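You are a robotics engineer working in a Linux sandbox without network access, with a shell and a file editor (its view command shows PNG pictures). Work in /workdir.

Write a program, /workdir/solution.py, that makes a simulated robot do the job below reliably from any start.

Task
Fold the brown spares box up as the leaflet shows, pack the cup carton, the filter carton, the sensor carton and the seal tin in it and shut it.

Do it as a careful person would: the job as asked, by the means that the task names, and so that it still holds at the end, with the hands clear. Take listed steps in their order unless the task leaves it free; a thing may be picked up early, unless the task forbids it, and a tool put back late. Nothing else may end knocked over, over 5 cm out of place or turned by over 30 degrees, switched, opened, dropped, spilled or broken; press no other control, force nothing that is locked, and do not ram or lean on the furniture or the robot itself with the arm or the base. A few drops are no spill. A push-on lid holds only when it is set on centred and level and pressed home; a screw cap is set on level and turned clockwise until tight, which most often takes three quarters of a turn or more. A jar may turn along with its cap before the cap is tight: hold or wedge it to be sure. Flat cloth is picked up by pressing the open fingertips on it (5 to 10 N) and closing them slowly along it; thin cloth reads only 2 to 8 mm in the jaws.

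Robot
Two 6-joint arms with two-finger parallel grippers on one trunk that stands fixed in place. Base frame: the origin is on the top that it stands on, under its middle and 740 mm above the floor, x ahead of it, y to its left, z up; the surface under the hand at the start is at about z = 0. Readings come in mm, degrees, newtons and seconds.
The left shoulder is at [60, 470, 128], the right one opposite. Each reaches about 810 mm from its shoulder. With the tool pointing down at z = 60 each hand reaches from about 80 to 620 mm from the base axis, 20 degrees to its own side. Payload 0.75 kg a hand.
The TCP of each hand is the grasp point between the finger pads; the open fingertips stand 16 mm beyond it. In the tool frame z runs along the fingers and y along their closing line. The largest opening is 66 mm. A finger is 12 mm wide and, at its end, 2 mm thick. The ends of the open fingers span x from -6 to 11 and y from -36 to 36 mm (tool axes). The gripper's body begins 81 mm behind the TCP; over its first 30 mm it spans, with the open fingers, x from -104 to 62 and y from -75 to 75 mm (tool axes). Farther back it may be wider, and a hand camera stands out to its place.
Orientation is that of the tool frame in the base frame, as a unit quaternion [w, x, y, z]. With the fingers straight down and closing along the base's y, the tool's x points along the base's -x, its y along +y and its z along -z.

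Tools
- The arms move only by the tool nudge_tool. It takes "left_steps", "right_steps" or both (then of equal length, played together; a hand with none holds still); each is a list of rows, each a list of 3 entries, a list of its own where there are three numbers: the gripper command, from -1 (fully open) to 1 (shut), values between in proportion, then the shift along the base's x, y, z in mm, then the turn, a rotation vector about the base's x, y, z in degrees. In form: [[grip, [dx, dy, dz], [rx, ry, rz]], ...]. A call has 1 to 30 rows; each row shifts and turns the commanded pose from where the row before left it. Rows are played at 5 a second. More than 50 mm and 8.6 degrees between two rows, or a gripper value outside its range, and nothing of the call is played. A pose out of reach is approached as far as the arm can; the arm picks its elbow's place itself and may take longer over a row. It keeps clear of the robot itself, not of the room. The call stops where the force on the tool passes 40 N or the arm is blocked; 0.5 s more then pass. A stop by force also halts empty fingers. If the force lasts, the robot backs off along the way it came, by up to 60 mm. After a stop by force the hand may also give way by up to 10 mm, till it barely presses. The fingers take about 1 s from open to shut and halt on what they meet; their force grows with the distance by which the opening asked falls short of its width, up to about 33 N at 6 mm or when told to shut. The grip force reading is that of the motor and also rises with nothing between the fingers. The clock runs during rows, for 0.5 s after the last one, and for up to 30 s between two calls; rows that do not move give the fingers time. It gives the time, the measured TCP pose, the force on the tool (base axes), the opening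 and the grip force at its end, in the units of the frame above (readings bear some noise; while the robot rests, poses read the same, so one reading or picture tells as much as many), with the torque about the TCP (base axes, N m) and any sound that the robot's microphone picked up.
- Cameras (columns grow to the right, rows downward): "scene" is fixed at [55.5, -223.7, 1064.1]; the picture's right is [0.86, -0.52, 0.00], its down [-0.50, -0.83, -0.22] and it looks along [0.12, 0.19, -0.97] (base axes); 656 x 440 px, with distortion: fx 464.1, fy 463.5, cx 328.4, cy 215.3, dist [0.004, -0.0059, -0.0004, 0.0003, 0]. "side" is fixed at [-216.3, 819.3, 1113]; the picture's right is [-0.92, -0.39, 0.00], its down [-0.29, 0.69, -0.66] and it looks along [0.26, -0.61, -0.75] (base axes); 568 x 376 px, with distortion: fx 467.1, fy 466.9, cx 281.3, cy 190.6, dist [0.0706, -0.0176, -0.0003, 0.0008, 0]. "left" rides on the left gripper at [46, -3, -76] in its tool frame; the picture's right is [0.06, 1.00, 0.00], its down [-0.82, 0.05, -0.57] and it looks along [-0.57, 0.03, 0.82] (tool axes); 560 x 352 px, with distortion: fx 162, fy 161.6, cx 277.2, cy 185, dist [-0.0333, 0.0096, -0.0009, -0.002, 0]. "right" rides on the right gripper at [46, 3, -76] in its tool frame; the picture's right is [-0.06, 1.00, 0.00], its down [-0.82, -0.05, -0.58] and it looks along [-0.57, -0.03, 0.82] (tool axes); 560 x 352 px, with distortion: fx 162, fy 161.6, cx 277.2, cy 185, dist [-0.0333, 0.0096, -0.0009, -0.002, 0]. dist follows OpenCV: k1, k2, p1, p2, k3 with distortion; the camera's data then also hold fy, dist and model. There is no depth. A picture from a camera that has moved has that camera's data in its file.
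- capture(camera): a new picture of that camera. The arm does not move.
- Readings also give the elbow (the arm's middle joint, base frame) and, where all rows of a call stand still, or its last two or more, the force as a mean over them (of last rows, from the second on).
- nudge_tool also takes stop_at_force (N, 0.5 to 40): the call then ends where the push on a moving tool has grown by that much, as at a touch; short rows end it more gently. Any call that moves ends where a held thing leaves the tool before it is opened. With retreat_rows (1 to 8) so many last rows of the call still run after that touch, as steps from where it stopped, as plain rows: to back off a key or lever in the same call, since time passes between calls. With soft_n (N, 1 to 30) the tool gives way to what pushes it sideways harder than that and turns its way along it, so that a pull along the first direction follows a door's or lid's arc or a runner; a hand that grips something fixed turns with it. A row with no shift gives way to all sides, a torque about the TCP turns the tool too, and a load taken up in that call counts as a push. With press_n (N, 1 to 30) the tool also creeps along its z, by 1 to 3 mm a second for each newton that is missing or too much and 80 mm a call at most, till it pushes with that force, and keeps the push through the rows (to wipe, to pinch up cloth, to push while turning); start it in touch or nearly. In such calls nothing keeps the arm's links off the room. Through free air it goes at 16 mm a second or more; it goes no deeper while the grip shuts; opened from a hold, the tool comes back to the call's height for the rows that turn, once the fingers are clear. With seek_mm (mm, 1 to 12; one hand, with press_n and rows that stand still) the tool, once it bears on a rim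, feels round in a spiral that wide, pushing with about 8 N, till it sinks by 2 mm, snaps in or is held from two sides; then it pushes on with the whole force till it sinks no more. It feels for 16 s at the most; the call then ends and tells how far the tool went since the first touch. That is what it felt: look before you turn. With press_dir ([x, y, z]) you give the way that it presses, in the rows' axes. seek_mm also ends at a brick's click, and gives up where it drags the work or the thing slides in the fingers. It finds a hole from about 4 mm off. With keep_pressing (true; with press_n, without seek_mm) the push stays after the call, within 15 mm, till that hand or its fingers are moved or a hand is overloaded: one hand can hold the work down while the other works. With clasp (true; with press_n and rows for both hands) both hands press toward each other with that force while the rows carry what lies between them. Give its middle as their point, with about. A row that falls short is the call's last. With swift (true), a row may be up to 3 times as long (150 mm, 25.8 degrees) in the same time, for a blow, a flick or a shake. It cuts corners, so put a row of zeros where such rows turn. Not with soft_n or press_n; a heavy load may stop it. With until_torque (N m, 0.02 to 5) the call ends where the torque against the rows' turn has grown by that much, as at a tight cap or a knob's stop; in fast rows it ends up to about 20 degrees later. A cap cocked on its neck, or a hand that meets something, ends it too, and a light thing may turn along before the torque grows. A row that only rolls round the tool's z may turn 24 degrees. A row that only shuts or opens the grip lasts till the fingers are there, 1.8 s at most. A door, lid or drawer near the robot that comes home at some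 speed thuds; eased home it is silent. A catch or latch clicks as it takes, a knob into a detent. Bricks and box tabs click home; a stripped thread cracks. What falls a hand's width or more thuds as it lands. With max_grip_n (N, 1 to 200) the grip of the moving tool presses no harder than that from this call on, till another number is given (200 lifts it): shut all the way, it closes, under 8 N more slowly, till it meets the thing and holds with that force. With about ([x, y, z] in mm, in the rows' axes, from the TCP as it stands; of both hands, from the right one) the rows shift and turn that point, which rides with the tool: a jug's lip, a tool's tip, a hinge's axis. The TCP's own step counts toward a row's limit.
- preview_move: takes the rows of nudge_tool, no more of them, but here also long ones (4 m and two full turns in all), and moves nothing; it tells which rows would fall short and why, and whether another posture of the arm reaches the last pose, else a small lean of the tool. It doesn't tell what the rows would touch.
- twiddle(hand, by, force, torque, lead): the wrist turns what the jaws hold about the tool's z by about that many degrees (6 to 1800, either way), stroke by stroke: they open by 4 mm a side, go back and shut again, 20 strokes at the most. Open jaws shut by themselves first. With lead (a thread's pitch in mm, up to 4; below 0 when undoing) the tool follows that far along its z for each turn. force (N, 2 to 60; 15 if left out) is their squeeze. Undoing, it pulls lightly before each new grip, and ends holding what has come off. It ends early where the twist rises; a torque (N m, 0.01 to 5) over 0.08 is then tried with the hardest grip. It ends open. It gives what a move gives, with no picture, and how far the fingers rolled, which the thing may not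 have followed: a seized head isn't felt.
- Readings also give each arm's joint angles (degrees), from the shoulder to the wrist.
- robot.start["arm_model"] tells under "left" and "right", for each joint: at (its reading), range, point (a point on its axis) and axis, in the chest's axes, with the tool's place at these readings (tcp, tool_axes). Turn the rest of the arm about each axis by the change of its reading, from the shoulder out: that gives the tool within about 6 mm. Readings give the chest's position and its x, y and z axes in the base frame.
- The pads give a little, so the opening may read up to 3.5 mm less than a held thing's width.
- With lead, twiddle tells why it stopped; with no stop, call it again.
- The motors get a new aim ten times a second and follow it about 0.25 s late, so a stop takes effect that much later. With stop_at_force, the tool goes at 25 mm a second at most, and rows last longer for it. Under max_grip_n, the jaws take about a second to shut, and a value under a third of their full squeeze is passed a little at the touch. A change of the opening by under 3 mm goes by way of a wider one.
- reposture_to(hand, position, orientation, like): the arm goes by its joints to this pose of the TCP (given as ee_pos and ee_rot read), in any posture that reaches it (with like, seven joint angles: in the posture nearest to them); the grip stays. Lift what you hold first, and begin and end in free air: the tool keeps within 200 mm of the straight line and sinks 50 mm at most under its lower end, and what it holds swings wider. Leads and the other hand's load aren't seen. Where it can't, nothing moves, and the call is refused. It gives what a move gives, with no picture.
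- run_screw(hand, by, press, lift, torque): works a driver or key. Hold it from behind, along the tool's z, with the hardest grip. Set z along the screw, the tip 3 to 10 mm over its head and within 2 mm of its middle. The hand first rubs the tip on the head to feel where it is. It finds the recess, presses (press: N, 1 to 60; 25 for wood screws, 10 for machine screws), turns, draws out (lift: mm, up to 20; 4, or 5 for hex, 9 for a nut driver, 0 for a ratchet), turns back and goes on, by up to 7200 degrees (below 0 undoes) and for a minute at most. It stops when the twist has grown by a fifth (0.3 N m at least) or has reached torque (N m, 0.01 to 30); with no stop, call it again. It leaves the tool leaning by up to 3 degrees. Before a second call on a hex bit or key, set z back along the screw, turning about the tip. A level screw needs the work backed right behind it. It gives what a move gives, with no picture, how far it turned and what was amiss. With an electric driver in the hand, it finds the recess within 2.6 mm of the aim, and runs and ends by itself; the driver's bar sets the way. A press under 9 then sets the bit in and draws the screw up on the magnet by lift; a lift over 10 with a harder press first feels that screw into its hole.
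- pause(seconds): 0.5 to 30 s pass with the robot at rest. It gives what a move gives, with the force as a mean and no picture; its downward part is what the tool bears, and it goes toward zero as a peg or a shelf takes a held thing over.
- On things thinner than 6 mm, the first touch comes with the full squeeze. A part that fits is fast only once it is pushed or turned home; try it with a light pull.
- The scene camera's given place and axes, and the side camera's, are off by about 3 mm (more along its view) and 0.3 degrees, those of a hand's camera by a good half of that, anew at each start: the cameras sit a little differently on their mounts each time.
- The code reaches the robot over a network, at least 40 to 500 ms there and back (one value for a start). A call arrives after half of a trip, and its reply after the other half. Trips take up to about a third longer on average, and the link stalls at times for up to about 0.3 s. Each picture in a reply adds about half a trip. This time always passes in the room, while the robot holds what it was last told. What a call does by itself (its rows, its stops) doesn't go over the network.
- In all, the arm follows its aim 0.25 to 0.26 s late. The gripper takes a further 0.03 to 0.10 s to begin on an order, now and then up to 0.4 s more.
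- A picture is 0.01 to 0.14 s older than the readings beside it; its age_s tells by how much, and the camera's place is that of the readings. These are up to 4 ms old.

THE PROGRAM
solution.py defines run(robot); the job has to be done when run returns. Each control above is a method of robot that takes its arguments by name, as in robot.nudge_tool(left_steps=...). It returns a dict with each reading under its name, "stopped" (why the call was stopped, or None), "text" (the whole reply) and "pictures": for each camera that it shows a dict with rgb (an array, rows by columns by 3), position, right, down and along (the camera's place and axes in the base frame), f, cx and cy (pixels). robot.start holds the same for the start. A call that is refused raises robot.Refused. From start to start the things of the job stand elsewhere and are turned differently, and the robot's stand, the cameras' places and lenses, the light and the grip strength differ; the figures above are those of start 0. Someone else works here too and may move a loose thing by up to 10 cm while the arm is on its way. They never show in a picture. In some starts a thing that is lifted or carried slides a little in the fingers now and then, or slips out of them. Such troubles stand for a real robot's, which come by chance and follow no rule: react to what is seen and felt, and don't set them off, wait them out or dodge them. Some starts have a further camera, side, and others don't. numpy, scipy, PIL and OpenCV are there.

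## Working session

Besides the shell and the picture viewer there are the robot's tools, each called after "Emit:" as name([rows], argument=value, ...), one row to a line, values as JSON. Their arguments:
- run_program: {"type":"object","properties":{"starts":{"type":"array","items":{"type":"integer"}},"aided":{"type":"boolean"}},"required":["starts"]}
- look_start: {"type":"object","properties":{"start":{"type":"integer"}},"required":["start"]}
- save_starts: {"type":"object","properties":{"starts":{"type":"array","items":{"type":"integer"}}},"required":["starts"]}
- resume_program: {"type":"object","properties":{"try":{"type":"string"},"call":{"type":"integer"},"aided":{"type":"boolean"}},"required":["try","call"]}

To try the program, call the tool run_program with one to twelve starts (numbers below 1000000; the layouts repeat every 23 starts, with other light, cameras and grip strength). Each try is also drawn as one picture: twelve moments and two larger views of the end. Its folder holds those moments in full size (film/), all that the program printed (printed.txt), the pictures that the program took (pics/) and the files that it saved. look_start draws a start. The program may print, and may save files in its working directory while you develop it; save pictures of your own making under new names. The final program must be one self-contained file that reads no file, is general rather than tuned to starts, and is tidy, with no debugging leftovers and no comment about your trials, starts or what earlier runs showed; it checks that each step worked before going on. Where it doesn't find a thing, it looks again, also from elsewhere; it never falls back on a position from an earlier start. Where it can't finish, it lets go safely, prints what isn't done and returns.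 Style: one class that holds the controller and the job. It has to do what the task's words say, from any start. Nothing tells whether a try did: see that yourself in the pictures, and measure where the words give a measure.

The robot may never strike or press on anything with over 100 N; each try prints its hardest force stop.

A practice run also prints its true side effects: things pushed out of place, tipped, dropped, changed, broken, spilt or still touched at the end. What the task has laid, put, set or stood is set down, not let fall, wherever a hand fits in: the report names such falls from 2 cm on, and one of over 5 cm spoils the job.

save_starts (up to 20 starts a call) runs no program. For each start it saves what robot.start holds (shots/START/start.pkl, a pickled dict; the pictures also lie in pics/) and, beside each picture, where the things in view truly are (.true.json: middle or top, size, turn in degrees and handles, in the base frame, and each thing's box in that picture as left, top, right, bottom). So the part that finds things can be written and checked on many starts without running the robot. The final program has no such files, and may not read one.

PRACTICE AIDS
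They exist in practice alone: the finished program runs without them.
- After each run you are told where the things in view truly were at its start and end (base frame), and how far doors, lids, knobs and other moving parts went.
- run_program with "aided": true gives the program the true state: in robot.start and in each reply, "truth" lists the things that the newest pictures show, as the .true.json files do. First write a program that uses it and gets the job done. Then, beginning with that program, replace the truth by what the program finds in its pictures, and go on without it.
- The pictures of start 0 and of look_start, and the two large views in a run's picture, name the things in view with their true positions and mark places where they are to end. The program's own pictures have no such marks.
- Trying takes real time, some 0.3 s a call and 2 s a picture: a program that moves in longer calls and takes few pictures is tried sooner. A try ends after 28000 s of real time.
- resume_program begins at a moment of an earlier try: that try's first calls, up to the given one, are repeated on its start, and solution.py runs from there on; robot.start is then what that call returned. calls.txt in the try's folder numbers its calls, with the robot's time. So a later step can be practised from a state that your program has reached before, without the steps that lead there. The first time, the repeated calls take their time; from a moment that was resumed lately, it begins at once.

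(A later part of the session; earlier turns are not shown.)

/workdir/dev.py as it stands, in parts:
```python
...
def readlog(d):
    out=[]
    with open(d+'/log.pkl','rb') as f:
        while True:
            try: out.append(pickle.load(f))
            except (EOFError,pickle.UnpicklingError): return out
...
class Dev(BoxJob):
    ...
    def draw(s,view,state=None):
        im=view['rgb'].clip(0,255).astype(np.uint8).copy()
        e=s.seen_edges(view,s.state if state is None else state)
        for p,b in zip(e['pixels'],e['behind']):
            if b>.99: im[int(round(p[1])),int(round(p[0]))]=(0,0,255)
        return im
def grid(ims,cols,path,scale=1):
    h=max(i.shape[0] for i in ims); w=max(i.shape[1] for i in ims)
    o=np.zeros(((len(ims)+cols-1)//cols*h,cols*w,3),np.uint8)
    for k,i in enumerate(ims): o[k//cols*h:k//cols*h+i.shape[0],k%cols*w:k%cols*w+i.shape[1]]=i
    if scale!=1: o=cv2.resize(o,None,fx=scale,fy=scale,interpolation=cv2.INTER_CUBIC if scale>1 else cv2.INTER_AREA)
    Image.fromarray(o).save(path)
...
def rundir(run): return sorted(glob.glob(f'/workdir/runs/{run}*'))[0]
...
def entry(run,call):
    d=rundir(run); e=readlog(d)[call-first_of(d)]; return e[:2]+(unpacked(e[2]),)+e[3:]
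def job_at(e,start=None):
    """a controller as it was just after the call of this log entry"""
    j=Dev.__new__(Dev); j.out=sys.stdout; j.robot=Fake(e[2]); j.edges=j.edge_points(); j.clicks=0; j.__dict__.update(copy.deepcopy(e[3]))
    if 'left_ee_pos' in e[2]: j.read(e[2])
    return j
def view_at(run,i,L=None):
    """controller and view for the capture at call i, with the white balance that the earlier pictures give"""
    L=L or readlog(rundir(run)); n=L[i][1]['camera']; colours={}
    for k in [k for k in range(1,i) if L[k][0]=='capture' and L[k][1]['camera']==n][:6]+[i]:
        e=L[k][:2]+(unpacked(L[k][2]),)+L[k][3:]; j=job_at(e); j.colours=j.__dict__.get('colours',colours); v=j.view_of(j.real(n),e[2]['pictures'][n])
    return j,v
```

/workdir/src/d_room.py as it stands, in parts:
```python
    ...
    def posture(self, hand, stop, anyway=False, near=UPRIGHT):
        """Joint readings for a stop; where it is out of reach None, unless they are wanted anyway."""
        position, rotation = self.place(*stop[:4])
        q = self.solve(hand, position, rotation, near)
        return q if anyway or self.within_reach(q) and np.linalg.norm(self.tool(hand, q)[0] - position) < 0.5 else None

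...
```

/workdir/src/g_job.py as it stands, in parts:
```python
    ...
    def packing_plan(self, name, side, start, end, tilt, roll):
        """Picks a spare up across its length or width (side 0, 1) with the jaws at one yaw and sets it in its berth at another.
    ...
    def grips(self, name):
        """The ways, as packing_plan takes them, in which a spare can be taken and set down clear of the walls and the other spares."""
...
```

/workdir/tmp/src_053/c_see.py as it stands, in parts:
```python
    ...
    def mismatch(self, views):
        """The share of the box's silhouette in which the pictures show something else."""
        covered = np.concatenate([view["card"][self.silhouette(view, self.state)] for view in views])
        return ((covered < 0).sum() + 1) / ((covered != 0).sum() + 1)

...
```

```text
truly, at the end (base frame, mm): brown spares box middle [188.0, -2.0, 2.0], turned 2.0 degrees; brown spares box inside top [188.0, -1.0, 3.0], turned 2.0 degrees; leaflet middle [492.0, 107.0, 133.0], turned -85.0 degrees; spares tray middle [218.0, -229.0, 6.0], turned 139.0 degrees; brown spares box right back ear middle [255.0, 69.0, 26.0], turned to 89.4 degrees (shut 90.0, open 0.0); brown spares box wall top middle [191.0, -71.0, 50.0], turned to 80.3 degrees (shut 90.0, open 0.0); brown spares box front wall middle [191.0, -74.0, 26.0], turned to 89.5 degrees (shut 90.0, open 0.0); brown spares box inner wall middle [191.0, -67.0, 27.0], turned to 98.7 degrees (shut 90.0, open 0.0); brown spares box lid flap middle [191.0, -63.0, 29.0], turned to 86.9 degrees (shut 90.0, open 0.0); brown spares box back wall middle [185.0, 70.0, 26.0], turned to 87.4 degrees (shut 90.0, open 0.0); brown spares box right lid wing middle [278.0, 5.0, 31.0], turned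 to 96.1 degrees (shut 90.0, open 0.0)
truly, parts that move: brown spares box right front ear turns from 90 (shut) to 0 (open) degrees: -0 at the start, -12.8 to 137.5 on the way, 89.6 at the end; brown spares box right side turns from 90 (shut) to 0 (open) degrees: 0 at the start, 0 to 140.7 on the way, 89.5 at the end; brown spares box front wall turns from 90 (shut) to 0 (open) degrees: -0 at the start, -0.8 to 90.7 on the way, 89.5 at the end; brown spares box wall top turns from 90 (shut) to 0 (open) degrees: -0 at the start, -0.1 to 98.6 on the way, 80.3 at the end; brown spares box inner wall turns from 90 (shut) to 0 (open) degrees: 0 at the start, -0.1 to 108.3 on the way, 98.7 at the end; brown spares box right back ear turns from 90 (shut) to 0 (open) degrees: 0 at the start, -12.8 to 138.2 on the way, 89.4 at the end; brown spares box back wall turns from 90 (shut) to 0 (open) degrees: -0 at the start, -1.1 to 90.5 on the way, 87.4 at the end; brown spares box right lid wing turns from 90 (shut) to 0 (open) degrees: 0 at the start, 0 to 165 on the way, 96.1 at the end

start 149: the program ran to its end; ended at 1328 s after 625 calls; force stops 0; side effects: none; picture: runs/054_start149/film.png
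truly, at the start (base frame, mm): brown spares box middle [196.0, 145.0, 2.0], turned -2.0 degrees; cup carton middle [72.0, -310.0, 15.0], turned 122.0 degrees; brown spares box inside top [196.0, 146.0, 3.0], turned -2.0 degrees; filter carton middle [29.0, -234.0, 14.0], turned 113.0 degrees; sensor carton middle [146.0, -270.0, 14.0], turned 115.0 degrees; seal tin middle [106.0, -193.0, 14.0], turned 118.0 degrees; brown spares box right lid wing middle [312.0, 331.0, 2.0], turned to 0.0 degrees (shut 90.0, open 0.0); brown spares box lid flap middle [204.0, 417.0, 2.0], turned to 0.0 degrees (shut 90.0, open 0.0); brown spares box lid middle [201.0, 331.0, 2.0], turned to 0.0 degrees (shut 90.0, open 0.0); brown spares box right back ear middle [319.0, 236.0, 2.0], turned to 0.0 degrees (shut 90.0, open 0.0); brown spares box back wall middle [199.0, 240.0, 2.0], turned to -0.0 degrees (shut 90.0, open 0.0); leaflet middle [469.0, 114.0, 133.0], turned -85.0 degrees; brown spares box left lid wing middle [91.0, 337.0, 2.0], turned to 0.0 degrees (shut 90.0, open 0.0); brown spares box right side middle [316.0, 141.0, 2.0], turned to 0.0 degrees (shut 90.0, open 0.0); brown spares box left back ear middle [78.0, 243.0, 2.0], turned to 0.0 degrees (shut 90.0, open 0.0)
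truly, at the end (base frame, mm): brown spares box middle [188.0, -3.0, 2.0], turned 5.0 degrees; brown spares box inside top [188.0, -1.0, 3.0], turned 5.0 degrees; leaflet middle [470.0, 114.0, 133.0], turned -85.0 degrees; brown spares box right back ear middle [251.0, 71.0, 26.0], turned to 89.4 degrees (shut 90.0, open 0.0); brown spares box wall top middle [194.0, -71.0, 50.0], turned to 81.8 degrees (shut 90.0, open 0.0); spares tray middle [96.0, -248.0, 6.0], turned 119.0 degrees; brown spares box front wall middle [194.0, -74.0, 26.0], turned to 89.5 degrees (shut 90.0, open 0.0); brown spares box inner wall middle [193.0, -67.0, 27.0], turned to 97.3 degrees (shut 90.0, open 0.0); brown spares box back wall middle [182.0, 69.0, 26.0], turned to 87.5 degrees (shut 90.0, open 0.0); brown spares box lid flap middle [193.0, -63.0, 26.0], turned to 85.6 degrees (shut 90.0, open 0.0); brown spares box right lid wing middle [277.0, 9.0, 30.0], turned to 98.5 degrees (shut 90.0, open 0.0)
truly, parts that move: brown spares box right lid wing turns from 90 (shut) to 0 (open) degrees: 0 at the start, 0 to 165.6 on the way, 98.5 at the end; brown spares box lid flap turns from 90 (shut) to 0 (open) degrees: 0 at the start, -20.1 to 119.2 on the way, 85.6 at the end; brown spares box lid turns from 90 (shut) to 0 (open) degrees: 0 at the start, -0.2 to 94.1 on the way, 94.1 at the end; brown spares box right back ear turns from 90 (shut) to 0 (open) degrees: 0 at the start, -23 to 137 on the way, 89.4 at the end; brown spares box back wall turns from 90 (shut) to 0 (open) degrees: -0 at the start, -1.2 to 90.6 on the way, 87.5 at the end; brown spares box left lid wing turns from 90 (shut) to 0 (open) degrees: 0 at the start, 0 to 167.7 on the way, 99.6 at the end; brown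 spares box right side turns from 90 (shut) to 0 (open) degrees: 0 at the start, -0.1 to 144.4 on the way, 89.7 at the end; brown spares box left back ear turns from 90 (shut) to 0 (open) degrees: 0 at the start, -22.6 to 137.8 on the way, 89.4 at the end

start 150: the program ran to its end; ended at 1143 s after 619 calls; force stops 0; side effects: none; picture: runs/054_start150/film.png
truly, at the start (base frame, mm): brown spares box middle [201.0, 98.0, 2.0], turned -9.0 degrees; cup carton middle [191.0, -346.0, 15.0], turned 114.0 degrees; brown spares box inside top [201.0, 100.0, 3.0], turned -9.0 degrees; filter carton middle [161.0, -265.0, 14.0], turned 105.0 degrees; sensor carton middle [271.0, -317.0, 14.0], turned 107.0 degrees; seal tin middle [242.0, -235.0, 14.0], turned 110.0 degrees; brown spares box lid flap middle [242.0, 367.0, 2.0], turned to 0.0 degrees (shut 90.0, open 0.0); brown spares box right lid wing middle [338.0, 269.0, 2.0], turned to 0.0 degrees (shut 90.0, open 0.0); brown spares box lid middle [229.0, 282.0, 2.0], turned to 0.0 degrees (shut 90.0, open 0.0); spares tray middle [217.0, -291.0, 6.0], turned 110.0 degrees; leaflet middle [477.0, 147.0, 133.0], turned -98.0 degrees; brown spares box right back ear middle [334.0, 174.0, 2.0], turned to 0.0 degrees (shut 90.0, open 0.0); brown spares box left lid wing middle [120.0, 302.0, 2.0], turned to 0.0 degrees (shut 90.0, open 0.0); brown spares box back wall middle [215.0, 193.0, 2.0], turned to -0.0 degrees (shut 90.0, open 0.0); brown spares box left back ear middle [96.0, 210.0, 2.0], turned to 0.0 degrees (shut 90.0, open 0.0); brown spares box right side middle [320.0, 80.0, 2.0], turned to 0.0 degrees (shut 90.0, open 0.0)
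truly, at the end (base frame, mm): brown spares box middle [187.0, -13.0, 2.0], turned 4.0 degrees; brown spares box inside top [187.0, -11.0, 3.0], turned 4.0 degrees; leaflet middle [477.0, 147.0, 133.0], turned -98.0 degrees; spares tray middle [216.0, -289.0, 6.0], turned 110.0 degrees; brown spares box wall top middle [193.0, -81.0, 50.0], turned to 83.7 degrees (shut 90.0, open 0.0); brown spares box right back ear middle [252.0, 61.0, 26.0], turned to 89.4 degrees (shut 90.0, open 0.0); brown spares box front wall middle [193.0, -84.0, 26.0], turned to 89.4 degrees (shut 90.0, open 0.0); brown spares box inner wall middle [192.0, -77.0, 27.0], turned to 95.4 degrees (shut 90.0, open 0.0); brown spares box lid flap middle [192.0, -73.0, 24.0], turned to 84.9 degrees (shut 90.0, open 0.0); brown spares box back wall middle [182.0, 60.0, 26.0], turned to 87.6 degrees (shut 90.0, open 0.0)
truly, parts that move: brown spares box lid flap turns from 90 (shut) to 0 (open) degrees: 0 at the start, -23.7 to 127 on the way, 84.9 at the end; brown spares box right lid wing turns from 90 (shut) to 0 (open) degrees: 0 at the start, -0.9 to 167.1 on the way, 99.6 at the end; brown spares box lid turns from 90 (shut) to 0 (open) degrees: 0 at the start, -0.2 to 94.8 on the way, 94.8 at the end; brown spares box right back ear turns from 90 (shut) to 0 (open) degrees: 0 at the start, -19.2 to 139.1 on the way, 89.4 at the end; brown spares box left lid wing turns from 90 (shut) to 0 (open) degrees: 0 at the start, 0 to 166.4 on the way, 97.2 at the end; brown spares box back wall turns from 90 (shut) to 0 (open) degrees: -0 at the start, -1.1 to 90.5 on the way, 87.6 at the end; brown spares box left back ear turns from 90 (shut) to 0 (open) degrees: 0 at the start, -25.5 to 137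 on the way, 89.4 at the end; brown spares box right side turns from 90 (shut) to 0 (open) degrees: 0 at the start, -0.1 to 143.1 on the way, 89.7 at the end

start 151: the program ran to its end; ended at 1394 s after 612 calls; force stops 0; side effects: none; picture: runs/054_start151/film.png
truly, at the start (base frame, mm): brown spares box middle [168.0, 62.0, 2.0], turned 8.0 degrees; cup carton middle [159.0, -270.0, 15.0], turned 87.0 degrees; brown spares box inside top [168.0, 63.0, 3.0], turned 8.0 degrees; filter carton middle [169.0, -183.0, 14.0], turned 78.0 degrees; sensor carton middle [244.0, -280.0, 14.0], turned 80.0 degrees; seal tin middle [255.0, -194.0, 14.0], turned 83.0 degrees; brown spares box right lid wing middle [249.0, 265.0, 2.0], turned to 0.0 degrees (shut 90.0, open 0.0); brown spares box lid flap middle [128.0, 331.0, 2.0], turned to 0.0 degrees (shut 90.0, open 0.0); leaflet middle [483.0, 123.0, 133.0], turned -105.0 degrees; brown spares box right back ear middle [273.0, 173.0, 2.0], turned to 0.0 degrees (shut 90.0, open 0.0); spares tray middle [207.0, -232.0, 6.0], turned 83.0 degrees; brown spares box lid middle [141.0, 246.0, 2.0], turned to 0.0 degrees (shut 90.0, open 0.0); brown spares box back wall middle [154.0, 157.0, 2.0], turned to -0.0 degrees (shut 90.0, open 0.0)
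truly, at the end (base frame, mm): brown spares box middle [197.0, -2.0, 2.0], turned 5.0 degrees; brown spares box inside top [197.0, 0.0, 3.0], turned 5.0 degrees; leaflet middle [483.0, 123.0, 133.0], turned -105.0 degrees; spares tray middle [207.0, -232.0, 6.0], turned 83.0 degrees; brown spares box right back ear middle [261.0, 72.0, 26.0], turned to 89.4 degrees (shut 90.0, open 0.0); brown spares box wall top middle [203.0, -70.0, 50.0], turned to 81.5 degrees (shut 90.0, open 0.0); brown spares box front wall middle [203.0, -74.0, 26.0], turned to 89.5 degrees (shut 90.0, open 0.0); brown spares box inner wall middle [203.0, -67.0, 27.0], turned to 97.6 degrees (shut 90.0, open 0.0); brown spares box back wall middle [191.0, 70.0, 26.0], turned to 87.4 degrees (shut 90.0, open 0.0); brown spares box lid flap middle [202.0, -62.0, 28.0], turned to 86.2 degrees (shut 90.0, open 0.0); brown spares box right lid wing middle [286.0, 10.0, 30.0], turned to 99.3 degrees (shut 90.0, open 0.0); brown spares box right side middle [294.0, 6.0, 26.0], turned to 89.6 degrees (shut 90.0, open 0.0)
truly, parts that move: brown spares box right lid wing turns from 90 (shut) to 0 (open) degrees: 0 at the start, 0 to 166.1 on the way, 99.3 at the end; brown spares box lid flap turns from 90 (shut) to 0 (open) degrees: 0 at the start, -13.1 to 122.6 on the way, 86.2 at the end; brown spares box right back ear turns from 90 (shut) to 0 (open) degrees: 0 at the start, -13.2 to 139 on the way, 89.4 at the end; brown spares box lid turns from 90 (shut) to 0 (open) degrees: 0 at the start, -0.2 to 93.5 on the way, 93.5 at the end; brown spares box back wall turns from 90 (shut) to 0 (open) degrees: -0 at the start, -1.2 to 90.5 on the way, 87.4 at the end; brown spares box inner wall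 turns from 90 (shut) to 0 (open) degrees: 0 at the start, 0 to 106.8 on the way, 97.6 at the end; brown spares box right side turns from 90 (shut) to 0 (open) degrees: 0 at the start, -0.1 to 140.8 on the way, 89.6 at the end; brown spares box left back ear turns from 90 (shut) to 0 (open) degrees: 0 at the start, -14.1 to 138.5 on the way, 89.5 at the end

start 152: the program ran to its end; ended at 1154 s after 614 calls; force stops 0; side effects: none; picture: runs/054_start152/film.png
truly, at the start (base frame, mm): brown spares box middle [185.0, 80.0, 2.0], turned -10.0 degrees; cup carton middle [184.0, -250.0, 15.0], turned -166.0 degrees; brown spares box inside top [185.0, 82.0, 3.0], turned -10.0 degrees; filter carton middle [98.0, -265.0, 14.0], turned -175.0 degrees; sensor carton middle [169.0, -166.0, 14.0], turned -173.0 degrees; seal tin middle [83.0, -180.0, 14.0], turned -170.0 degrees; brown spares box lid flap middle [234.0, 348.0, 2.0], turned to 0.0 degrees (shut 90.0, open 0.0); brown spares box right lid wing middle [327.0, 247.0, 2.0], turned to 0.0 degrees (shut 90.0, open 0.0); brown spares box lid middle [218.0, 264.0, 2.0], turned to 0.0 degrees (shut 90.0, open 0.0); leaflet middle [491.0, 154.0, 133.0], turned -75.0 degrees; brown spares box right back ear middle [321.0, 152.0, 2.0], turned to 0.0 degrees (shut 90.0, open 0.0); brown spares box left lid wing middle [110.0, 286.0, 2.0], turned to 0.0 degrees (shut 90.0, open 0.0); brown spares box back wall middle [202.0, 175.0, 2.0], turned to -0.0 degrees (shut 90.0, open 0.0); spares tray middle [134.0, -215.0, 6.0], turned -170.0 degrees
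truly, at the end (base frame, mm): brown spares box middle [188.0, 5.0, 2.0], turned 2.0 degrees; brown spares box inside top [188.0, 7.0, 3.0], turned 2.0 degrees; leaflet middle [491.0, 154.0, 133.0], turned -75.0 degrees; spares tray middle [134.0, -215.0, 6.0], turned -170.0 degrees; brown spares box wall top middle [190.0, -64.0, 50.0], turned to 82.4 degrees (shut 90.0, open 0.0); brown spares box back wall middle [185.0, 77.0, 26.0], turned to 87.6 degrees (shut 90.0, open 0.0); brown spares box front wall middle [191.0, -67.0, 26.0], turned to 89.4 degrees (shut 90.0, open 0.0); brown spares box inner wall middle [190.0, -60.0, 27.0], turned to 96.7 degrees (shut 90.0, open 0.0); brown spares box lid flap middle [190.0, -55.0, 24.0], turned to 84.7 degrees (shut 90.0, open 0.0); brown spares box right side middle [284.0, 8.0, 26.0], turned to 90.0 degrees (shut 90.0, open 0.0)
truly, parts that move: brown spares box lid flap turns from 90 (shut) to 0 (open) degrees: 0 at the start, -25.1 to 120.3 on the way, 84.7 at the end; brown spares box right lid wing turns from 90 (shut) to 0 (open) degrees: 0 at the start, -0.2 to 165.4 on the way, 98.3 at the end; brown spares box lid turns from 90 (shut) to 0 (open) degrees: 0 at the start, -0.2 to 95 on the way, 95 at the end; brown spares box right back ear turns from 90 (shut) to 0 (open) degrees: 0 at the start, -21.4 to 137 on the way, 89.4 at the end; brown spares box left lid wing turns from 90 (shut) to 0 (open) degrees: 0 at the start, 0 to 168.4 on the way, 100.1 at the end; brown spares box back wall turns from 90 (shut) to 0 (open) degrees: -0 at the start, -1.4 to 90.5 on the way, 87.6 at the end; brown spares box right front ear turns from 90 (shut) to 0 (open) degrees: -0 at the start, -21.4 to 136.6 on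 the way, 89.6 at the end; brown spares box right side turns from 90 (shut) to 0 (open) degrees: 0 at the start, -0.1 to 143.8 on the way, 90 at the end

start 153: the program ran to its end; ended at 1436 s after 718 calls; force stops 1, the hardest at 50 N; side effects: sb sensor was dropped, not set down; sensor carton was let fall 6 cm into its place; picture: runs/054_start153/film.png
truly, at the start (base frame, mm): brown spares box middle [172.0, -143.0, 2.0], turned 146.0 degrees; cup carton middle [268.0, 191.0, 15.0], turned -168.0 degrees; brown spares box inside top [171.0, -145.0, 3.0], turned 146.0 degrees; filter carton middle [182.0, 178.0, 14.0], turned -177.0 degrees; sensor carton middle [256.0, 275.0, 14.0], turned -175.0 degrees; seal tin middle [170.0, 264.0, 14.0], turned -172.0 degrees; brown spares box inner wall middle [257.0, -20.0, 2.0], turned to 0.0 degrees (shut 90.0, open 0.0); brown spares box wall top middle [241.0, -42.0, 2.0], turned to -0.0 degrees (shut 90.0, open 0.0); brown spares box front wall middle [226.0, -64.0, 2.0], turned to -0.0 degrees (shut 90.0, open 0.0); brown spares box left front ear middle [326.0, -131.0, 2.0], turned to -0.0 degrees (shut 90.0, open 0.0); brown spares box right front ear middle [127.0, 5.0, 2.0], turned to -0.0 degrees (shut 90.0, open 0.0); brown spares box left side middle [271.0, -212.0, 2.0], turned to 0.0 degrees (shut 90.0, open 0.0); spares tray middle [219.0, 228.0, 6.0], turned -172.0 degrees; brown spares box right side middle [72.0, -75.0, 2.0], turned to 0.0 degrees (shut 90.0, open 0.0); brown spares box back wall middle [118.0, -222.0, 2.0], turned to -0.0 degrees (shut 90.0, open 0.0); brown spares box left back ear middle [217.0, -290.0, 2.0], turned to 0.0 degrees (shut 90.0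, open 0.0)
truly, at the end (base frame, mm): brown spares box middle [196.0, 1.0, 2.0], turned 177.0 degrees; cup carton middle [234.0, -28.0, 14.0], turned 177.0 degrees; brown spares box inside top [196.0, -1.0, 3.0], turned 177.0 degrees; filter carton middle [160.0, -27.0, 13.0], turned -5.0 degrees; sensor carton middle [237.0, 23.0, 13.0], turned 174.0 degrees; seal tin middle [167.0, 71.0, 61.0], turned -129.0 degrees; brown spares box lid flap middle [187.0, -191.0, 147.0], turned to 60.7 degrees (shut 90.0, open 0.0); brown spares box left lid wing middle [279.0, -147.0, 92.0], turned to 96.3 degrees (shut 90.0, open 0.0); brown spares box lid middle [189.0, -154.0, 79.0], turned to 15.9 degrees (shut 90.0, open 0.0); spares tray middle [219.0, 228.0, 6.0], turned -172.0 degrees; brown spares box left back ear middle [263.0, -74.0, 26.0], turned to 83.9 degrees (shut 90.0, open 0.0); brown spares box right lid wing middle [101.0, -138.0, 92.0], turned to 100.0 degrees (shut 90.0, open 0.0); brown spares box wall top middle [200.0, 69.0, 50.0], turned to 87.4 degrees (shut 90.0, open 0.0); brown spares box front wall middle [200.0, 72.0, 26.0], turned to 89.4 degrees (shut 90.0, open 0.0); brown spares box back wall middle [192.0, -91.0, 15.0], turned to 33.4 degrees (shut 90.0, open 0.0); brown spares box inner wall middle [199.0, 65.0, 26.0], turned to 91.7 degrees (shut 90.0, open 0.0)
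truly, parts that move: brown spares box inner wall turns from 90 (shut) to 0 (open) degrees: 0 at the start, 0 to 108.9 on the way, 91.7 at the end; brown spares box wall top turns from 90 (shut) to 0 (open) degrees: -0 at the start, -0.1 to 98.6 on the way, 87.4 at the end; brown spares box front wall turns from 90 (shut) to 0 (open) degrees: -0 at the start, -0 to 90.7 on the way, 89.4 at the end; brown spares box left front ear turns from 90 (shut) to 0 (open) degrees: -0 at the start, -17.2 to 137.3 on the way, 89.6 at the end; brown spares box right front ear turns from 90 (shut) to 0 (open) degrees: -0 at the start, -18.7 to 137.4 on the way, 89.6 at the end; brown spares box left side turns from 90 (shut) to 0 (open) degrees: 0 at the start, 0 to 142.3 on the way, 89.1 at the end; brown spares box right side turns from 90 (shut) to 0 (open) degrees: 0 at the start, 0 to 142.9 on the way, 89.1 at the end; brown spares box back wall turns from 90 (shut) to 0 (open) degrees: -0 at the start, -1.2 to 89.5 on the way, 33.4 at the end
Stopped, because the seal tin is not where it was seen. Not done: pack the seal tin; shut the lid.
```

```bash
cd /workdir; for d in runs/054_*; do echo == ${d: -3} $(grep "TROUBLE\|CRASH\|DROP" $d/out.txt | grep -v "test drop" | sed 's/ carton//; s/TROUBLE/T/; s/DROP/D/; s/lies //; s/  */ /g; s/the //g' | cut -c1-64 | tr '\n' ';'); done
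```

```text
== 142 [388] D cup -109 [ 45. -110. 11.] tilt 0;[468] D filter -62 [ -6. -19. 13.] tilt 180;[505] D sensor -86 [ 13. -148. 10.] tilt 180;[547] D seal tin -62 [-37. -25. 13.] tilt 180;[656] T seal tin is not where it was seen;
== 143 [386] D cup -102 [ 42. -104. 11.] tilt 0;[423] D filter -122 [ 9. -128. 10.] tilt 0;[460] D sensor -46 [ 27. -35. 19.] tilt 90;[502] D seal tin -46 [-39. -18. 13.] tilt 180;
== 144 [342] T right hand does not hold front wall;[439] D cup -63 [ 6. -27. 14.] tilt 180;[471] T right hand has no room for its work;[480] T right hand has no room for its work;[489] T right hand has no room for its work;[498] T right hand has no room for its work;[507] T right hand has no room for its work;
== 145 [392] D cup -106 [ 10. -110. 11.] tilt 0;[430] D filter -119 [ -2. -122. 10.] tilt 0;[468] D sensor -114 [ -1. -119. 10.] tilt 0;[505] D seal tin -82 [-21. -83. 21.] tilt 90;[579] T seal tin is not to be seen;[633] T seal tin is not to be seen;[687] T seal tin is not to be seen;[789] T seal tin is not where it was seen;
== 146 [384] D cup -60 [ -16. -120. 19.] tilt 90;[436] D filter -102 [ -18. -105. 16.] tilt 16;[473] D sensor -126 [ 44. -116. 10.] tilt 0;[510] D seal tin -76 [ 4. -185. 14.] tilt 0;
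== 147 [424] D cup -48 [ 37. -22. 22.] tilt 90;[462] D filter -103 [ -16. -104. 10.] tilt 0;[509] D sensor -124 [ 47. -108. 10.] tilt 0;[553] D seal tin -119 [ -1. -112. 10.] tilt 0;
== 148 [384] D cup -91 [ 26. -113. 31.] tilt 90;[425] D filter -86 [ -37. -141. 19.] tilt 162;[462] D sensor -87 [ 43. -93. 22.] tilt 61;[503] T sensor does not lie in its place;[539] D seal tin -106 [-18. -96. 10.] tilt 180;
== 149 [419] D cup -73 [ -13. -125. 11.] tilt 180;[436] T stopped in row 9 (right hand): held thing left tool; com;[473] D filter -56 [-42. -49. 20.] tilt 90;[511] D sensor -57 [ 26. -42. 19.] tilt 90;[551] D seal tin -109 [ -25. -111. 10.] tilt 0;
== 150 [397] D cup -52 [ 30. -45. 22.] tilt 90;[435] D filter -37 [-33. -33. 13.] tilt 0;[472] D sensor -89 [ 25. -89. 10.] tilt 0;[516] D seal tin -80 [ -27. -133. 10.] tilt 180;
== 151 [387] D cup -36 [ 30. -25. 22.] tilt 90;[443] D filter -73 [ -4. -120. 18.] tilt 162;[480] D sensor -125 [ 54. -114. 10.] tilt 0;[538] D seal tin -127 [ 24. -116. 10.] tilt 0;
== 152 [399] D cup -61 [ 14. -19. 14.] tilt 180;[437] D filter -63 [-23. -86. 10.] tilt 0;[478] D sensor -58 [ 15. -62. 62.] tilt 8;[500] T right hand does not hold sensor;[540] D seal tin -115 [ -40. -113. 22.] tilt 0;
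== 153 [399] D cup -70 [ 46. -117. 11.] tilt 180;[438] D filter -36 [-16. -28. 13.] tilt 0;[475] D sensor -47 [ 56. -43. 13.] tilt 0;[495] T stopped in row 3 (left hand): force on tool passed its l;[536] D seal tin -59 [-27. -66. 61.] tilt 2;[598] T seal tin is not where it was seen;[642] T seal tin is not where it was seen;[676] T seal tin is not where it was seen;[714] T seal tin is not where it was seen;
```

```bash
cd /workdir && sed -n '/STEP 10/,/STEP 16/p' runs/054_start144/out.txt | grep -v "look for" | cut -c1-170 | head -60
```

```text
[255] STEP 10 square_back t 569 box [187.6  -5.1   0.7]
[255] choose left -1.0 (-1, 0) [  0. -20.]
[263]   look l [-0.6  3.4 -2. ] moved 4 cpu 0.2 dbox [ 4.   2.6 -0.8] fe+ 86/90
[270]   look l [-0.1  1.   0.4] moved 1 cpu 0.7 dbox [ 3.5  2.8 -0.8] fe+ 86/90 be+ 78/88 be- 81/85
[270]   done back 42/43 lid 28/28
[270] STEP 11 fold_wing - t 608 box [187.5 -10.2   1.2]
[270] make_room [187.5 -10.2   1.2] (np.float64(16.796158235610264), array([211.5,   4.8, -13.8]))
[271] choose right 20.0 (1,) None
[277]   look r [-1.2  0.6 -0.8] moved 1 cpu 0.2 dbox [ 4.6  3.1 -0.6] be+ 78/88 be- 81/85
[286]   look r [-1.4  3.1  2. ] moved 4 cpu 0.2 dbox [5.4 3.5 0.4] be+ 78/88 be- 81/85
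[286] choose left 20.0 (1, 28) [30.  0.]
[294]   look l [ 2.3 -0.9  0.3] moved 1 cpu 0.2 dbox [6.4 3.  0.5] be+ 78/88 be- 81/85
[300] make_room [212.4   2.  -13.5] (np.float64(77.38784785227568), array([200.4,   2. ,  -8.5]))
[301] choose right 20.0 (1,) None
[307]   look r [-0.5  0.8 -1.3] moved 3 cpu 0.2 dbox [5.1 3.2 0.4] back 41/36 flap -1/-8 be+ 78/88
[316]   look r [-0.4  2.9  2.9] moved 2 cpu 0.2 dbox [4.4 3.3 0.4] back 41/36 lid 30/26 flap -1/-8 be+ 78/88
[316] choose left 20.0 (1, 33) [-30.   0.]
[325]   look l [-1.4  0.7  1.6] moved 1 cpu 0.2 dbox [4.4 2.4 0.3] back 43/30 flap -1/-8 be+ 78/87 fe- 86/90 w- 90/82
[333]   look l [ -7.7 -50.9   2.2] moved 44 cpu 0.7 dbox [11.  46.7 -2.9] back 43/28 flap -1/-8 be+ 78/87 fe- 86/90 w- 91/66
[333]   done back 43/28 lid 29/nan w- 91/66
[333] STEP 12 fold_wing + t 761 box [207.   42.7 -11.9]
[333] make_room [207.   42.7 -11.9] (np.float64(16.1243258795781), array([183. ,  12.7,   8.1]))
[334] choose right 20.0 (1,) None
[340]   look r [-3.2 -7.  -0.2] moved 9 cpu 0.2 dbox [13.6 54.8 -0.6] back 41/30 flap -1/-8 be+ 78/87 fe- 86/90
[342] TROUBLE the right hand does not hold the front wall
[351]   look moved 51 cpu 0.6 dbox [ 3.8  4.5 -0.4] flap -1/-8 be+ 78/87 w- 71/66
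[353] make_room [198.8  -0.5  -9.4] (np.float64(22.66062253291843), array([186.8,  -0.5,  15.6]))
[354] choose right 20.0 (1,) None
[358]   look r [-3.2  0.6 -1.2] moved 2 cpu 0.2 dbox [ 5.5  3.6 -0.1] flap -1/-8 be+ 78/87 fe- 86/90
[367]   look r [2.6 2.3 1. ] moved 3 cpu 0.2 dbox [ 4.9  3.1 -0.5] flap -1/-8 be+ 78/87 fe- 86/90
[367] choose left 20.0 (-1, 28) [-30.   0.]
[375]   look l [ 0.7  2.9 -1.8] moved 1 cpu 0.2 dbox [ 5.1  3.1 -0.5] flap -1/-8 be+ 78/87
[381] choose left 20.0 (-1, 33) None
[385]   look l [-1.4  1.  -0.2] moved 1 cpu 0.2 dbox [ 4.4  3.1 -0.7] flap -1/-9 be+ 78/87
[393]   look l [2.8 0.  1.1] moved 2 cpu 0.4 dbox [ 3.8  3.5 -0.5] flap -2/-9 be+ 78/86
[393]   done back 29/30 lid 22/nan w+ 94/97
[393] STEP 13 fold_flap t 903 box [182.8  -4.5  15.5]
[394] choose right 20.0 (1,) None
[400]   look r [-2.5  0.9  0.6] moved 2 cpu 0.2 dbox [ 5.2  3.5 -0. ] flap -2/-9 be+ 78/86
[409]   look r [-1.4  4.   1.6] moved 4 cpu 0.2 dbox [ 4.4  2.8 -0.2] flap -2/-9 be+ 78/87
[409] choose left 20.0 (1, 40) [-30.  10.]
[417]   look l [ 1.9 -0.5 -0.8] moved 0 cpu 0.2 dbox [ 4.2  3.  -0.3] lid 19/22 flap -2/-9 be+ 78/87
[426]   look l [ 2.  -2.8 -0.5] moved 2 cpu 0.3 dbox [ 3.7  3.2 -0.7] back 30/24 lid 19/27 flap 66/60 be+ 78/84 fe- 86/90
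[426]   done back 30/24 lid 19/27 flap 66/60
[426] STEP 14 pack cup carton t 975 box [195.7  -3.8   3.3]
[427] choose right 16.0 (1, np.float64(24.688030608433166), 0, 15, 0) None
[439] DROP cup carton -63 lies [  6. -27.  14.] tilt 180
[440] TROUBLE test drop
[449]   look moved 2 cpu 0.2 dbox [ 4.4  3.5 -0.4] lid 20/26 flap 66/60 be+ 78/84 w- 70/74
[452] choose right 20.0 (0, np.float64(90.41255954558747), 90, 0, 0) None
[463]   look r [0.6 0.1 0.3] moved 1 cpu 0.2 dbox [ 5.3  4.1 -0.4] back 28/24 lid 22/26 be+ 78/84
[470] STEP 15 pack filter carton t 1067 box [197.3  -4.9   3.6]
[471] choose right -inf None None
[471] TROUBLE the right hand has no room for its work
[477]   look moved 1 cpu 0.2 dbox [ 4.7  3.2 -0.3] flap 65/60 be+ 78/84 w- 70/74
[480] choose right -inf None None
[480] TROUBLE the right hand has no room for its work
[486]   look moved 0 cpu 0.2 dbox [ 4.8  3.3 -0.3] flap 65/60 be+ 78/84 w- 70/74
[489] choose right -inf None None
[489] TROUBLE the right hand has no room for its work
```

```bash
cd /workdir && cat > tmp/b.py <<'EOF'
from dev import *
j=job_at(entry('054_start144',470)); j.tries=0
name='filter carton'; print(j.spares[name], j.state[SLOT['box']])
G_=j.grips(name); print(len(G_),[tuple(np.round(g).astype(int).tolist()) for g in G_][:12])
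for g in G_[:6]:
    st=j.packing_plan(name,*g); print([None if q is None else 1 for q in [j.posture('right',s) for s in st]], np.degrees(j.posture('right',st[0],True)).round(), np.degrees(j.posture('right',st[2],True)).round())
EOF
python3 tmp/b.py; python3 show.py 054_start144 286 333 2>&1 | grep -v "capture\|travel" | cut -c1-160 | head -40
```

```text
Spare(middle=array([  86., -327.]), yaw=np.int64(15), size=(54.0, 34.0, 20.0)) [197.3  -4.9   3.6]
0 []
289 ld_wing27.prepare2.approach8.hold4 r [30.3 -3.1 11.1] err[0 -3 -1] F[1 0 4] w0.0 box[207 -2 -14 0]
290 ld_wing27.prepare2.approach8.hold5 r [30.2 -1.6 5.1] err[0 -2 1] F[3 8 25] w0.0 box[207 -1 -14 0]
295 fold_wing27.twist2 l [-111.4 146.4 119.7] err[5 4 0] F[-1 1 6] w45.2 box[206 -1 -14 0]
296 fold_wing27.twist3 l [-111.9 144.5 118.2] err[4 3 -1] F[0 -2 2] w2.2 box[206 -1 -14 0] back=39 w-=-2
297 fold_wing27.twist5 l [-81.5 120.6 129.] err[-9 -8 4] F[-10 7 -2] w2.1 box[205 -1 -13 0] back=43 w-=122
298 fold_wing27.twist5 l [-76.3 128.5 125.1] err[-3 0 0] F[-1 -1 7] w2.1 box[205 -1 -13 0] back=40 flap=-19 w-=140
299 fold_wing27.twist6.wait1 box[205 -2 -13 0] back=39 lid=29
300 fold_wing27.twist8 l [-100.9 110.7 174.6] err[-2 -3 -3] F[1 -1 -6] w21.8 box[205 -2 -13 0] back=36 flap=-8 w-=82
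302 aw_box7.prepare2.approach9.let_go5 r [28.1 -1.7 14.8] err[-1 1 1] F[0 1 -8] w0.0 box[205 -2 -13 0]
303 aw_box7.prepare2.approach9.let_go6 r [38.6 -13.5 66.5] err[2 2 0] F[-1 -1 -7] w0.0 box[205 -2 -13 0]
308 4.make_room18.bring_box5.draw_box8 r [-1.2 -69. 28.2] err[-1 -1 0] F[0 2 4] w33.8 box[205 -2 -13 0]
309 4.make_room18.bring_box5.draw_box9 r [-0.3 -70.1 25.9] err[0 -2 -2] F[-1 -4 6] w8.3 box[204 -5 -13 0]
310 .make_room18.bring_box5.draw_box12 r [-0. -68.3 26.8] err[0 0 -1] F[4 13 -5] w8.3 box[196 -2 -9 0]
311 ng_box5.draw_box13.release2.relax3 r [-0.1 -68.4 27.4] err[0 0 1] F[0 2 -2] w8.3 box[196 -2 -9 0]
312 m18.bring_box5.draw_box13.release4 r [-0.8 -68.9 27.9] err[-1 -1 1] F[1 3 -7] w34.0 box[196 -3 -9 0]
313 m18.bring_box5.draw_box13.release5 r [-1.8 -67.4 84.6] err[-2 1 2] F[0 0 -7] w34.0 box[196 -3 -9 0]
319 ld_wing28.prepare2.approach8.hold4 r [-31.1 -1.4 10.4] err[-1 -1 -2] F[-1 -12 2] w0.1 box[196 -3 -9 0]
320 ld_wing28.prepare2.approach8.hold5 r [-30.2 -0.1 6.5] err[0 0 2] F[1 13 27] w0.1 box[196 -2 -9 0]
326 fold_wing29 l [-82.3 123.2 122.8] err[-1 -1 1] F[-4 9 0] w56.7 box[196 -3 -9 0] back=28 lid=21 fe-=90
327 fold_wing30 l [-69. 133.3 120.] err[0 1 1] F[1 9 0] w8.7 box[196 -3 -9 0] lid=26 w-=60
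328 fold_wing31.wait1 box[196 -3 -9 0]
329 fold_wing32 l [-98. 153.5 145.5] err[0 2 -8] F[2 -3 -8] w50.7 box[196 -4 -9 0] w-=66
```

```bash
cd /workdir && python3 show.py 054_start144 313 326 2>&1 | cut -c1-160; cat > tmp/b.py <<'EOF'
from dev import *
L=readlog(rundir('054_start144')); ims=[]
for i in range(314,334):
    if L[i][0]=='capture' and i>320:
        j,v=view_at('',i,L); ims.append(cv2.resize(j.draw(v),(560,376))); print(i,L[i][1]['camera'],round(j.mismatch([v]),3))
grid(ims[:6],3,'tmp/g.png')
EOF
python3 tmp/b.py; sed -n 196,224p src/c_see.py
```

```text
313 m18.bring_box5.draw_box13.release5 r [-1.8 -67.4 84.6] err[-2 1 2] F[0 0 -7] w34.0 box[196 -3 -9 0]
315 18.bring_box7.look3.capture2.wait1 box[196 -3 -9 0]
317 pare2.approach7.withdraw2.travel35 l [49.6 213. 283.5] err[1 1 3] F[2 -2 0] w21.8 box[196 -3 -9 0]
318 .prepare2.approach8.hold3.travel35 r [-29.9 -17.1 61.3] err[1 -2 -1] F[1 2 5] w0.1 box[196 -3 -9 0] w-=82
319 ld_wing28.prepare2.approach8.hold4 r [-31.1 -1.4 10.4] err[-1 -1 -2] F[-1 -12 2] w0.1 box[196 -3 -9 0]
320 ld_wing28.prepare2.approach8.hold5 r [-30.2 -0.1 6.5] err[0 0 2] F[1 13 27] w0.1 box[196 -2 -9 0]
321 ing28.prepare2.approach11.travel35 l [-21.8 174. 322.5] err[78 17 170] F[1 -10 6] w56.8 box[196 -3 -9 0]
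322 ing28.prepare2.approach11.travel35 l [-100.2 157.6 151.2] err[0 1 -1] F[-6 2 8] w56.5 box[196 -3 -9 0] back=32
324 e2.approach12.look3.capture2.wait1 box[196 -3 -9 0] back=30
326 fold_wing29 l [-82.3 123.2 122.8] err[-1 -1 1] F[-4 9 0] w56.7 box[196 -3 -9 0] back=28 lid=21 fe-=90 be-=82
323 scene 0.044
325 left 0.198
330 scene 0.054
331 side 0.205
333 left 0.172
        a, b, c = drop[rows, best - 1], drop[rows, best], drop[rows, best + 1]
        return steps[3:-3][best] + 0.25 * (a - c) / np.minimum(a - 2 * b + c, -1e-6), found

    def edge_slopes(self, view, edges, state):
        """Change of each edge point's pixel along its normal with the state, and with a jolt of the camera."""
        camera, points, frames = edges["camera"], edges["points"], edges["frames"]
        slope = np.stack([((self.project(view, camera, points + 0.1 * axis) - edges["pixels"]) * edges["outward"]).sum(1)
                          for axis in np.eye(3)], 1) / 0.1
        by_camera = -np.concatenate([slope, np.radians(np.cross(points - camera[0], slope))], 1)
        by_state = np.zeros((len(points), len(state)))
        for index in SLOT[view["name"]]:
            moved = self.camera(view, state + 0.01 * (np.arange(len(state)) == index))
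            by_state[:, index] = by_camera @ np.concatenate([moved[0] - camera[0], turn_of(moved[1] @ camera[1].T)]) / 0.01
        by_state[:, SLOT["box"][:2]] = slope[:, :2]
        by_state[:, SLOT["box"][2]] = np.radians(np.cross(points - frames["floor"][0], slope))[:, 2]
        for index, name in enumerate(PANELS):
            mine = edges["panel"] == index
            while name != "floor":
                parent, a, b, _ = PANELS[name]
                shift, rotation = frames[name]
                lever = np.cross(points[mine] - shift - rotation @ [*a, CARD / 2], slope[mine])
                by_state[mine, SLOT[name][0]] = np.radians(lever @ rotation @ unit([b[0] - a[0], b[1] - a[1], 0.0]))
                name = parent
        return by_state, by_camera

    def fit(self, views, radii=(8, 5, 3, 2)):
        """Fits the state to the card's edges in these pictures, looking for them within so many pixels."""
        size = len(self.state)
        total = size + 6 * len(views)
```

View /workdir/tmp/g.png

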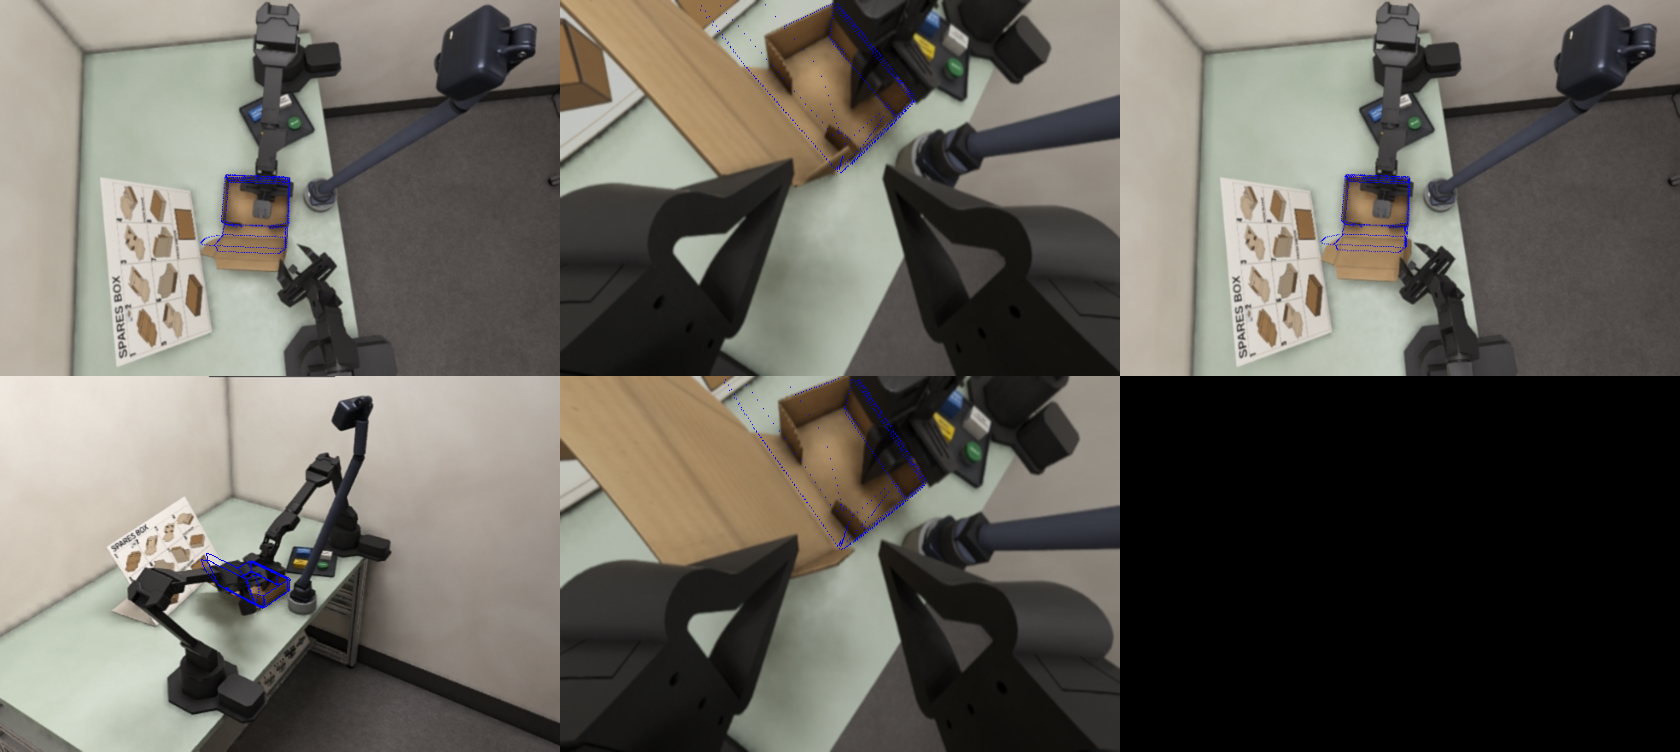

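```bash
cd /workdir && grep -n "def capture" -A 16 src/c_see.py | cut -c1-170; grep -n "def silhouette" -A 12 src/c_see.py | cut -c1-170; sed -n 22,50p dev.py | cut -c1-210
```

```text
42:    def capture(self, name):
43-        if name in HANDS:
44-            self.wait(0.5)
45-        return self.view_of(name, self.robot.capture(camera=self.real(name))["pictures"][self.real(name)])
46-
47-    def camera(self, view, state=None):
48-        """True place and axes of the camera that took a picture."""
49-        state = self.state if state is None else state
50-        name = view["name"]
51-        error = state[SLOT[name]][-6:]
52-        position, rotation = view["position"] + error[:3], turn(error[3:]) @ view["rotation"]
53-        if name in HANDS:
54-            tcp, axes = self.tool(name, view["joints"][name], state)
55-            position, rotation = tcp + axes @ position, axes @ rotation
56-        return position + view["jolt"][:3], turn(view["jolt"][3:]) @ rotation
57-
58-    @staticmethod
154:    def silhouette(self, view, state):
155-        """The pixels of a picture that the box should cover."""
156-        points, rotations = self.placed(self.frames(state))
157-        pixels = self.project(view, self.camera(view, state), points[:, None] + rotations[:, None, :, 2] * [[-CARD / 2], [CARD / 2]])
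158-        mask = np.zeros(view["light"].shape, np.uint8)
159-        for index in range(len(PANELS)):
160-            mine = pixels[(self.edges[0] == index)[:, None] & np.isfinite(pixels[..., 0])]
161-            if len(mine) > 2:
162-                cv2.fillConvexPoly(mask, cv2.convexHull(np.int32(4 * np.clip(mine, -4000, 4000))), 1, shift=2)
163-        return mask > 0
164-
165-    def seen_edges(self, view, state):
166-        """The model's edge points that a camera sees, with their pixels, outward directions and what lies behind."""
class Rec:
    def __init__(s,robot):
        s.robot=robot; s.start=robot.start; s.Refused=robot.Refused; s.f=open('log.pkl','wb'); s.n=0; s.last=robot.start; s.job=None; s.time=robot.start.get('time_s',0)
        s.keep=getattr(robot,'mock',0) is not True
        pickle.dump(('start',{},packed(robot.start),None,[]),s.f)
    def __getattr__(s,n):
        def f(**k):
            r=getattr(s.robot,n)(**k); s.n+=1; s.last=r
            if 'time_s' in r: s.time=r['time_s']
            if r.get('stopped') and s.job: s.job.log('STOP',r['stopped'][:110],where()[:3])
            if s.keep: pickle.dump((n,k,packed(r),s.job.snap() if s.job else None,where()),s.f); s.f.flush()
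            return r
        return f
def readlog(d):
    out=[]
    with open(d+'/log.pkl','rb') as f:
        while True:
            try: out.append(pickle.load(f))
            except (EOFError,pickle.UnpicklingError): return out
def truth_of(r,mirrored=False):
    T={t['name']:t for t in r.get('truth',[])}; out={}
    for k,n in TN.items():
        if mirrored: k=k.translate(str.maketrans('+-','-+'))
        if 'brown spares box '+n in T: out[k]=T['brown spares box '+n]['now']
    if 'brown spares box' in T:
        b=T['brown spares box']; out['box']=[b['centre'][0],b['centre'][1],b['yaw'],b['tilt'],b['centre'][2]]
        if mirrored: out['box'][1]*=-1; out['box'][2]=(360-b['yaw'])%360-180
    return out
def short(k): return k.replace('front ear','fe').replace('back ear','be').replace('side','s').replace('wing','w')
```

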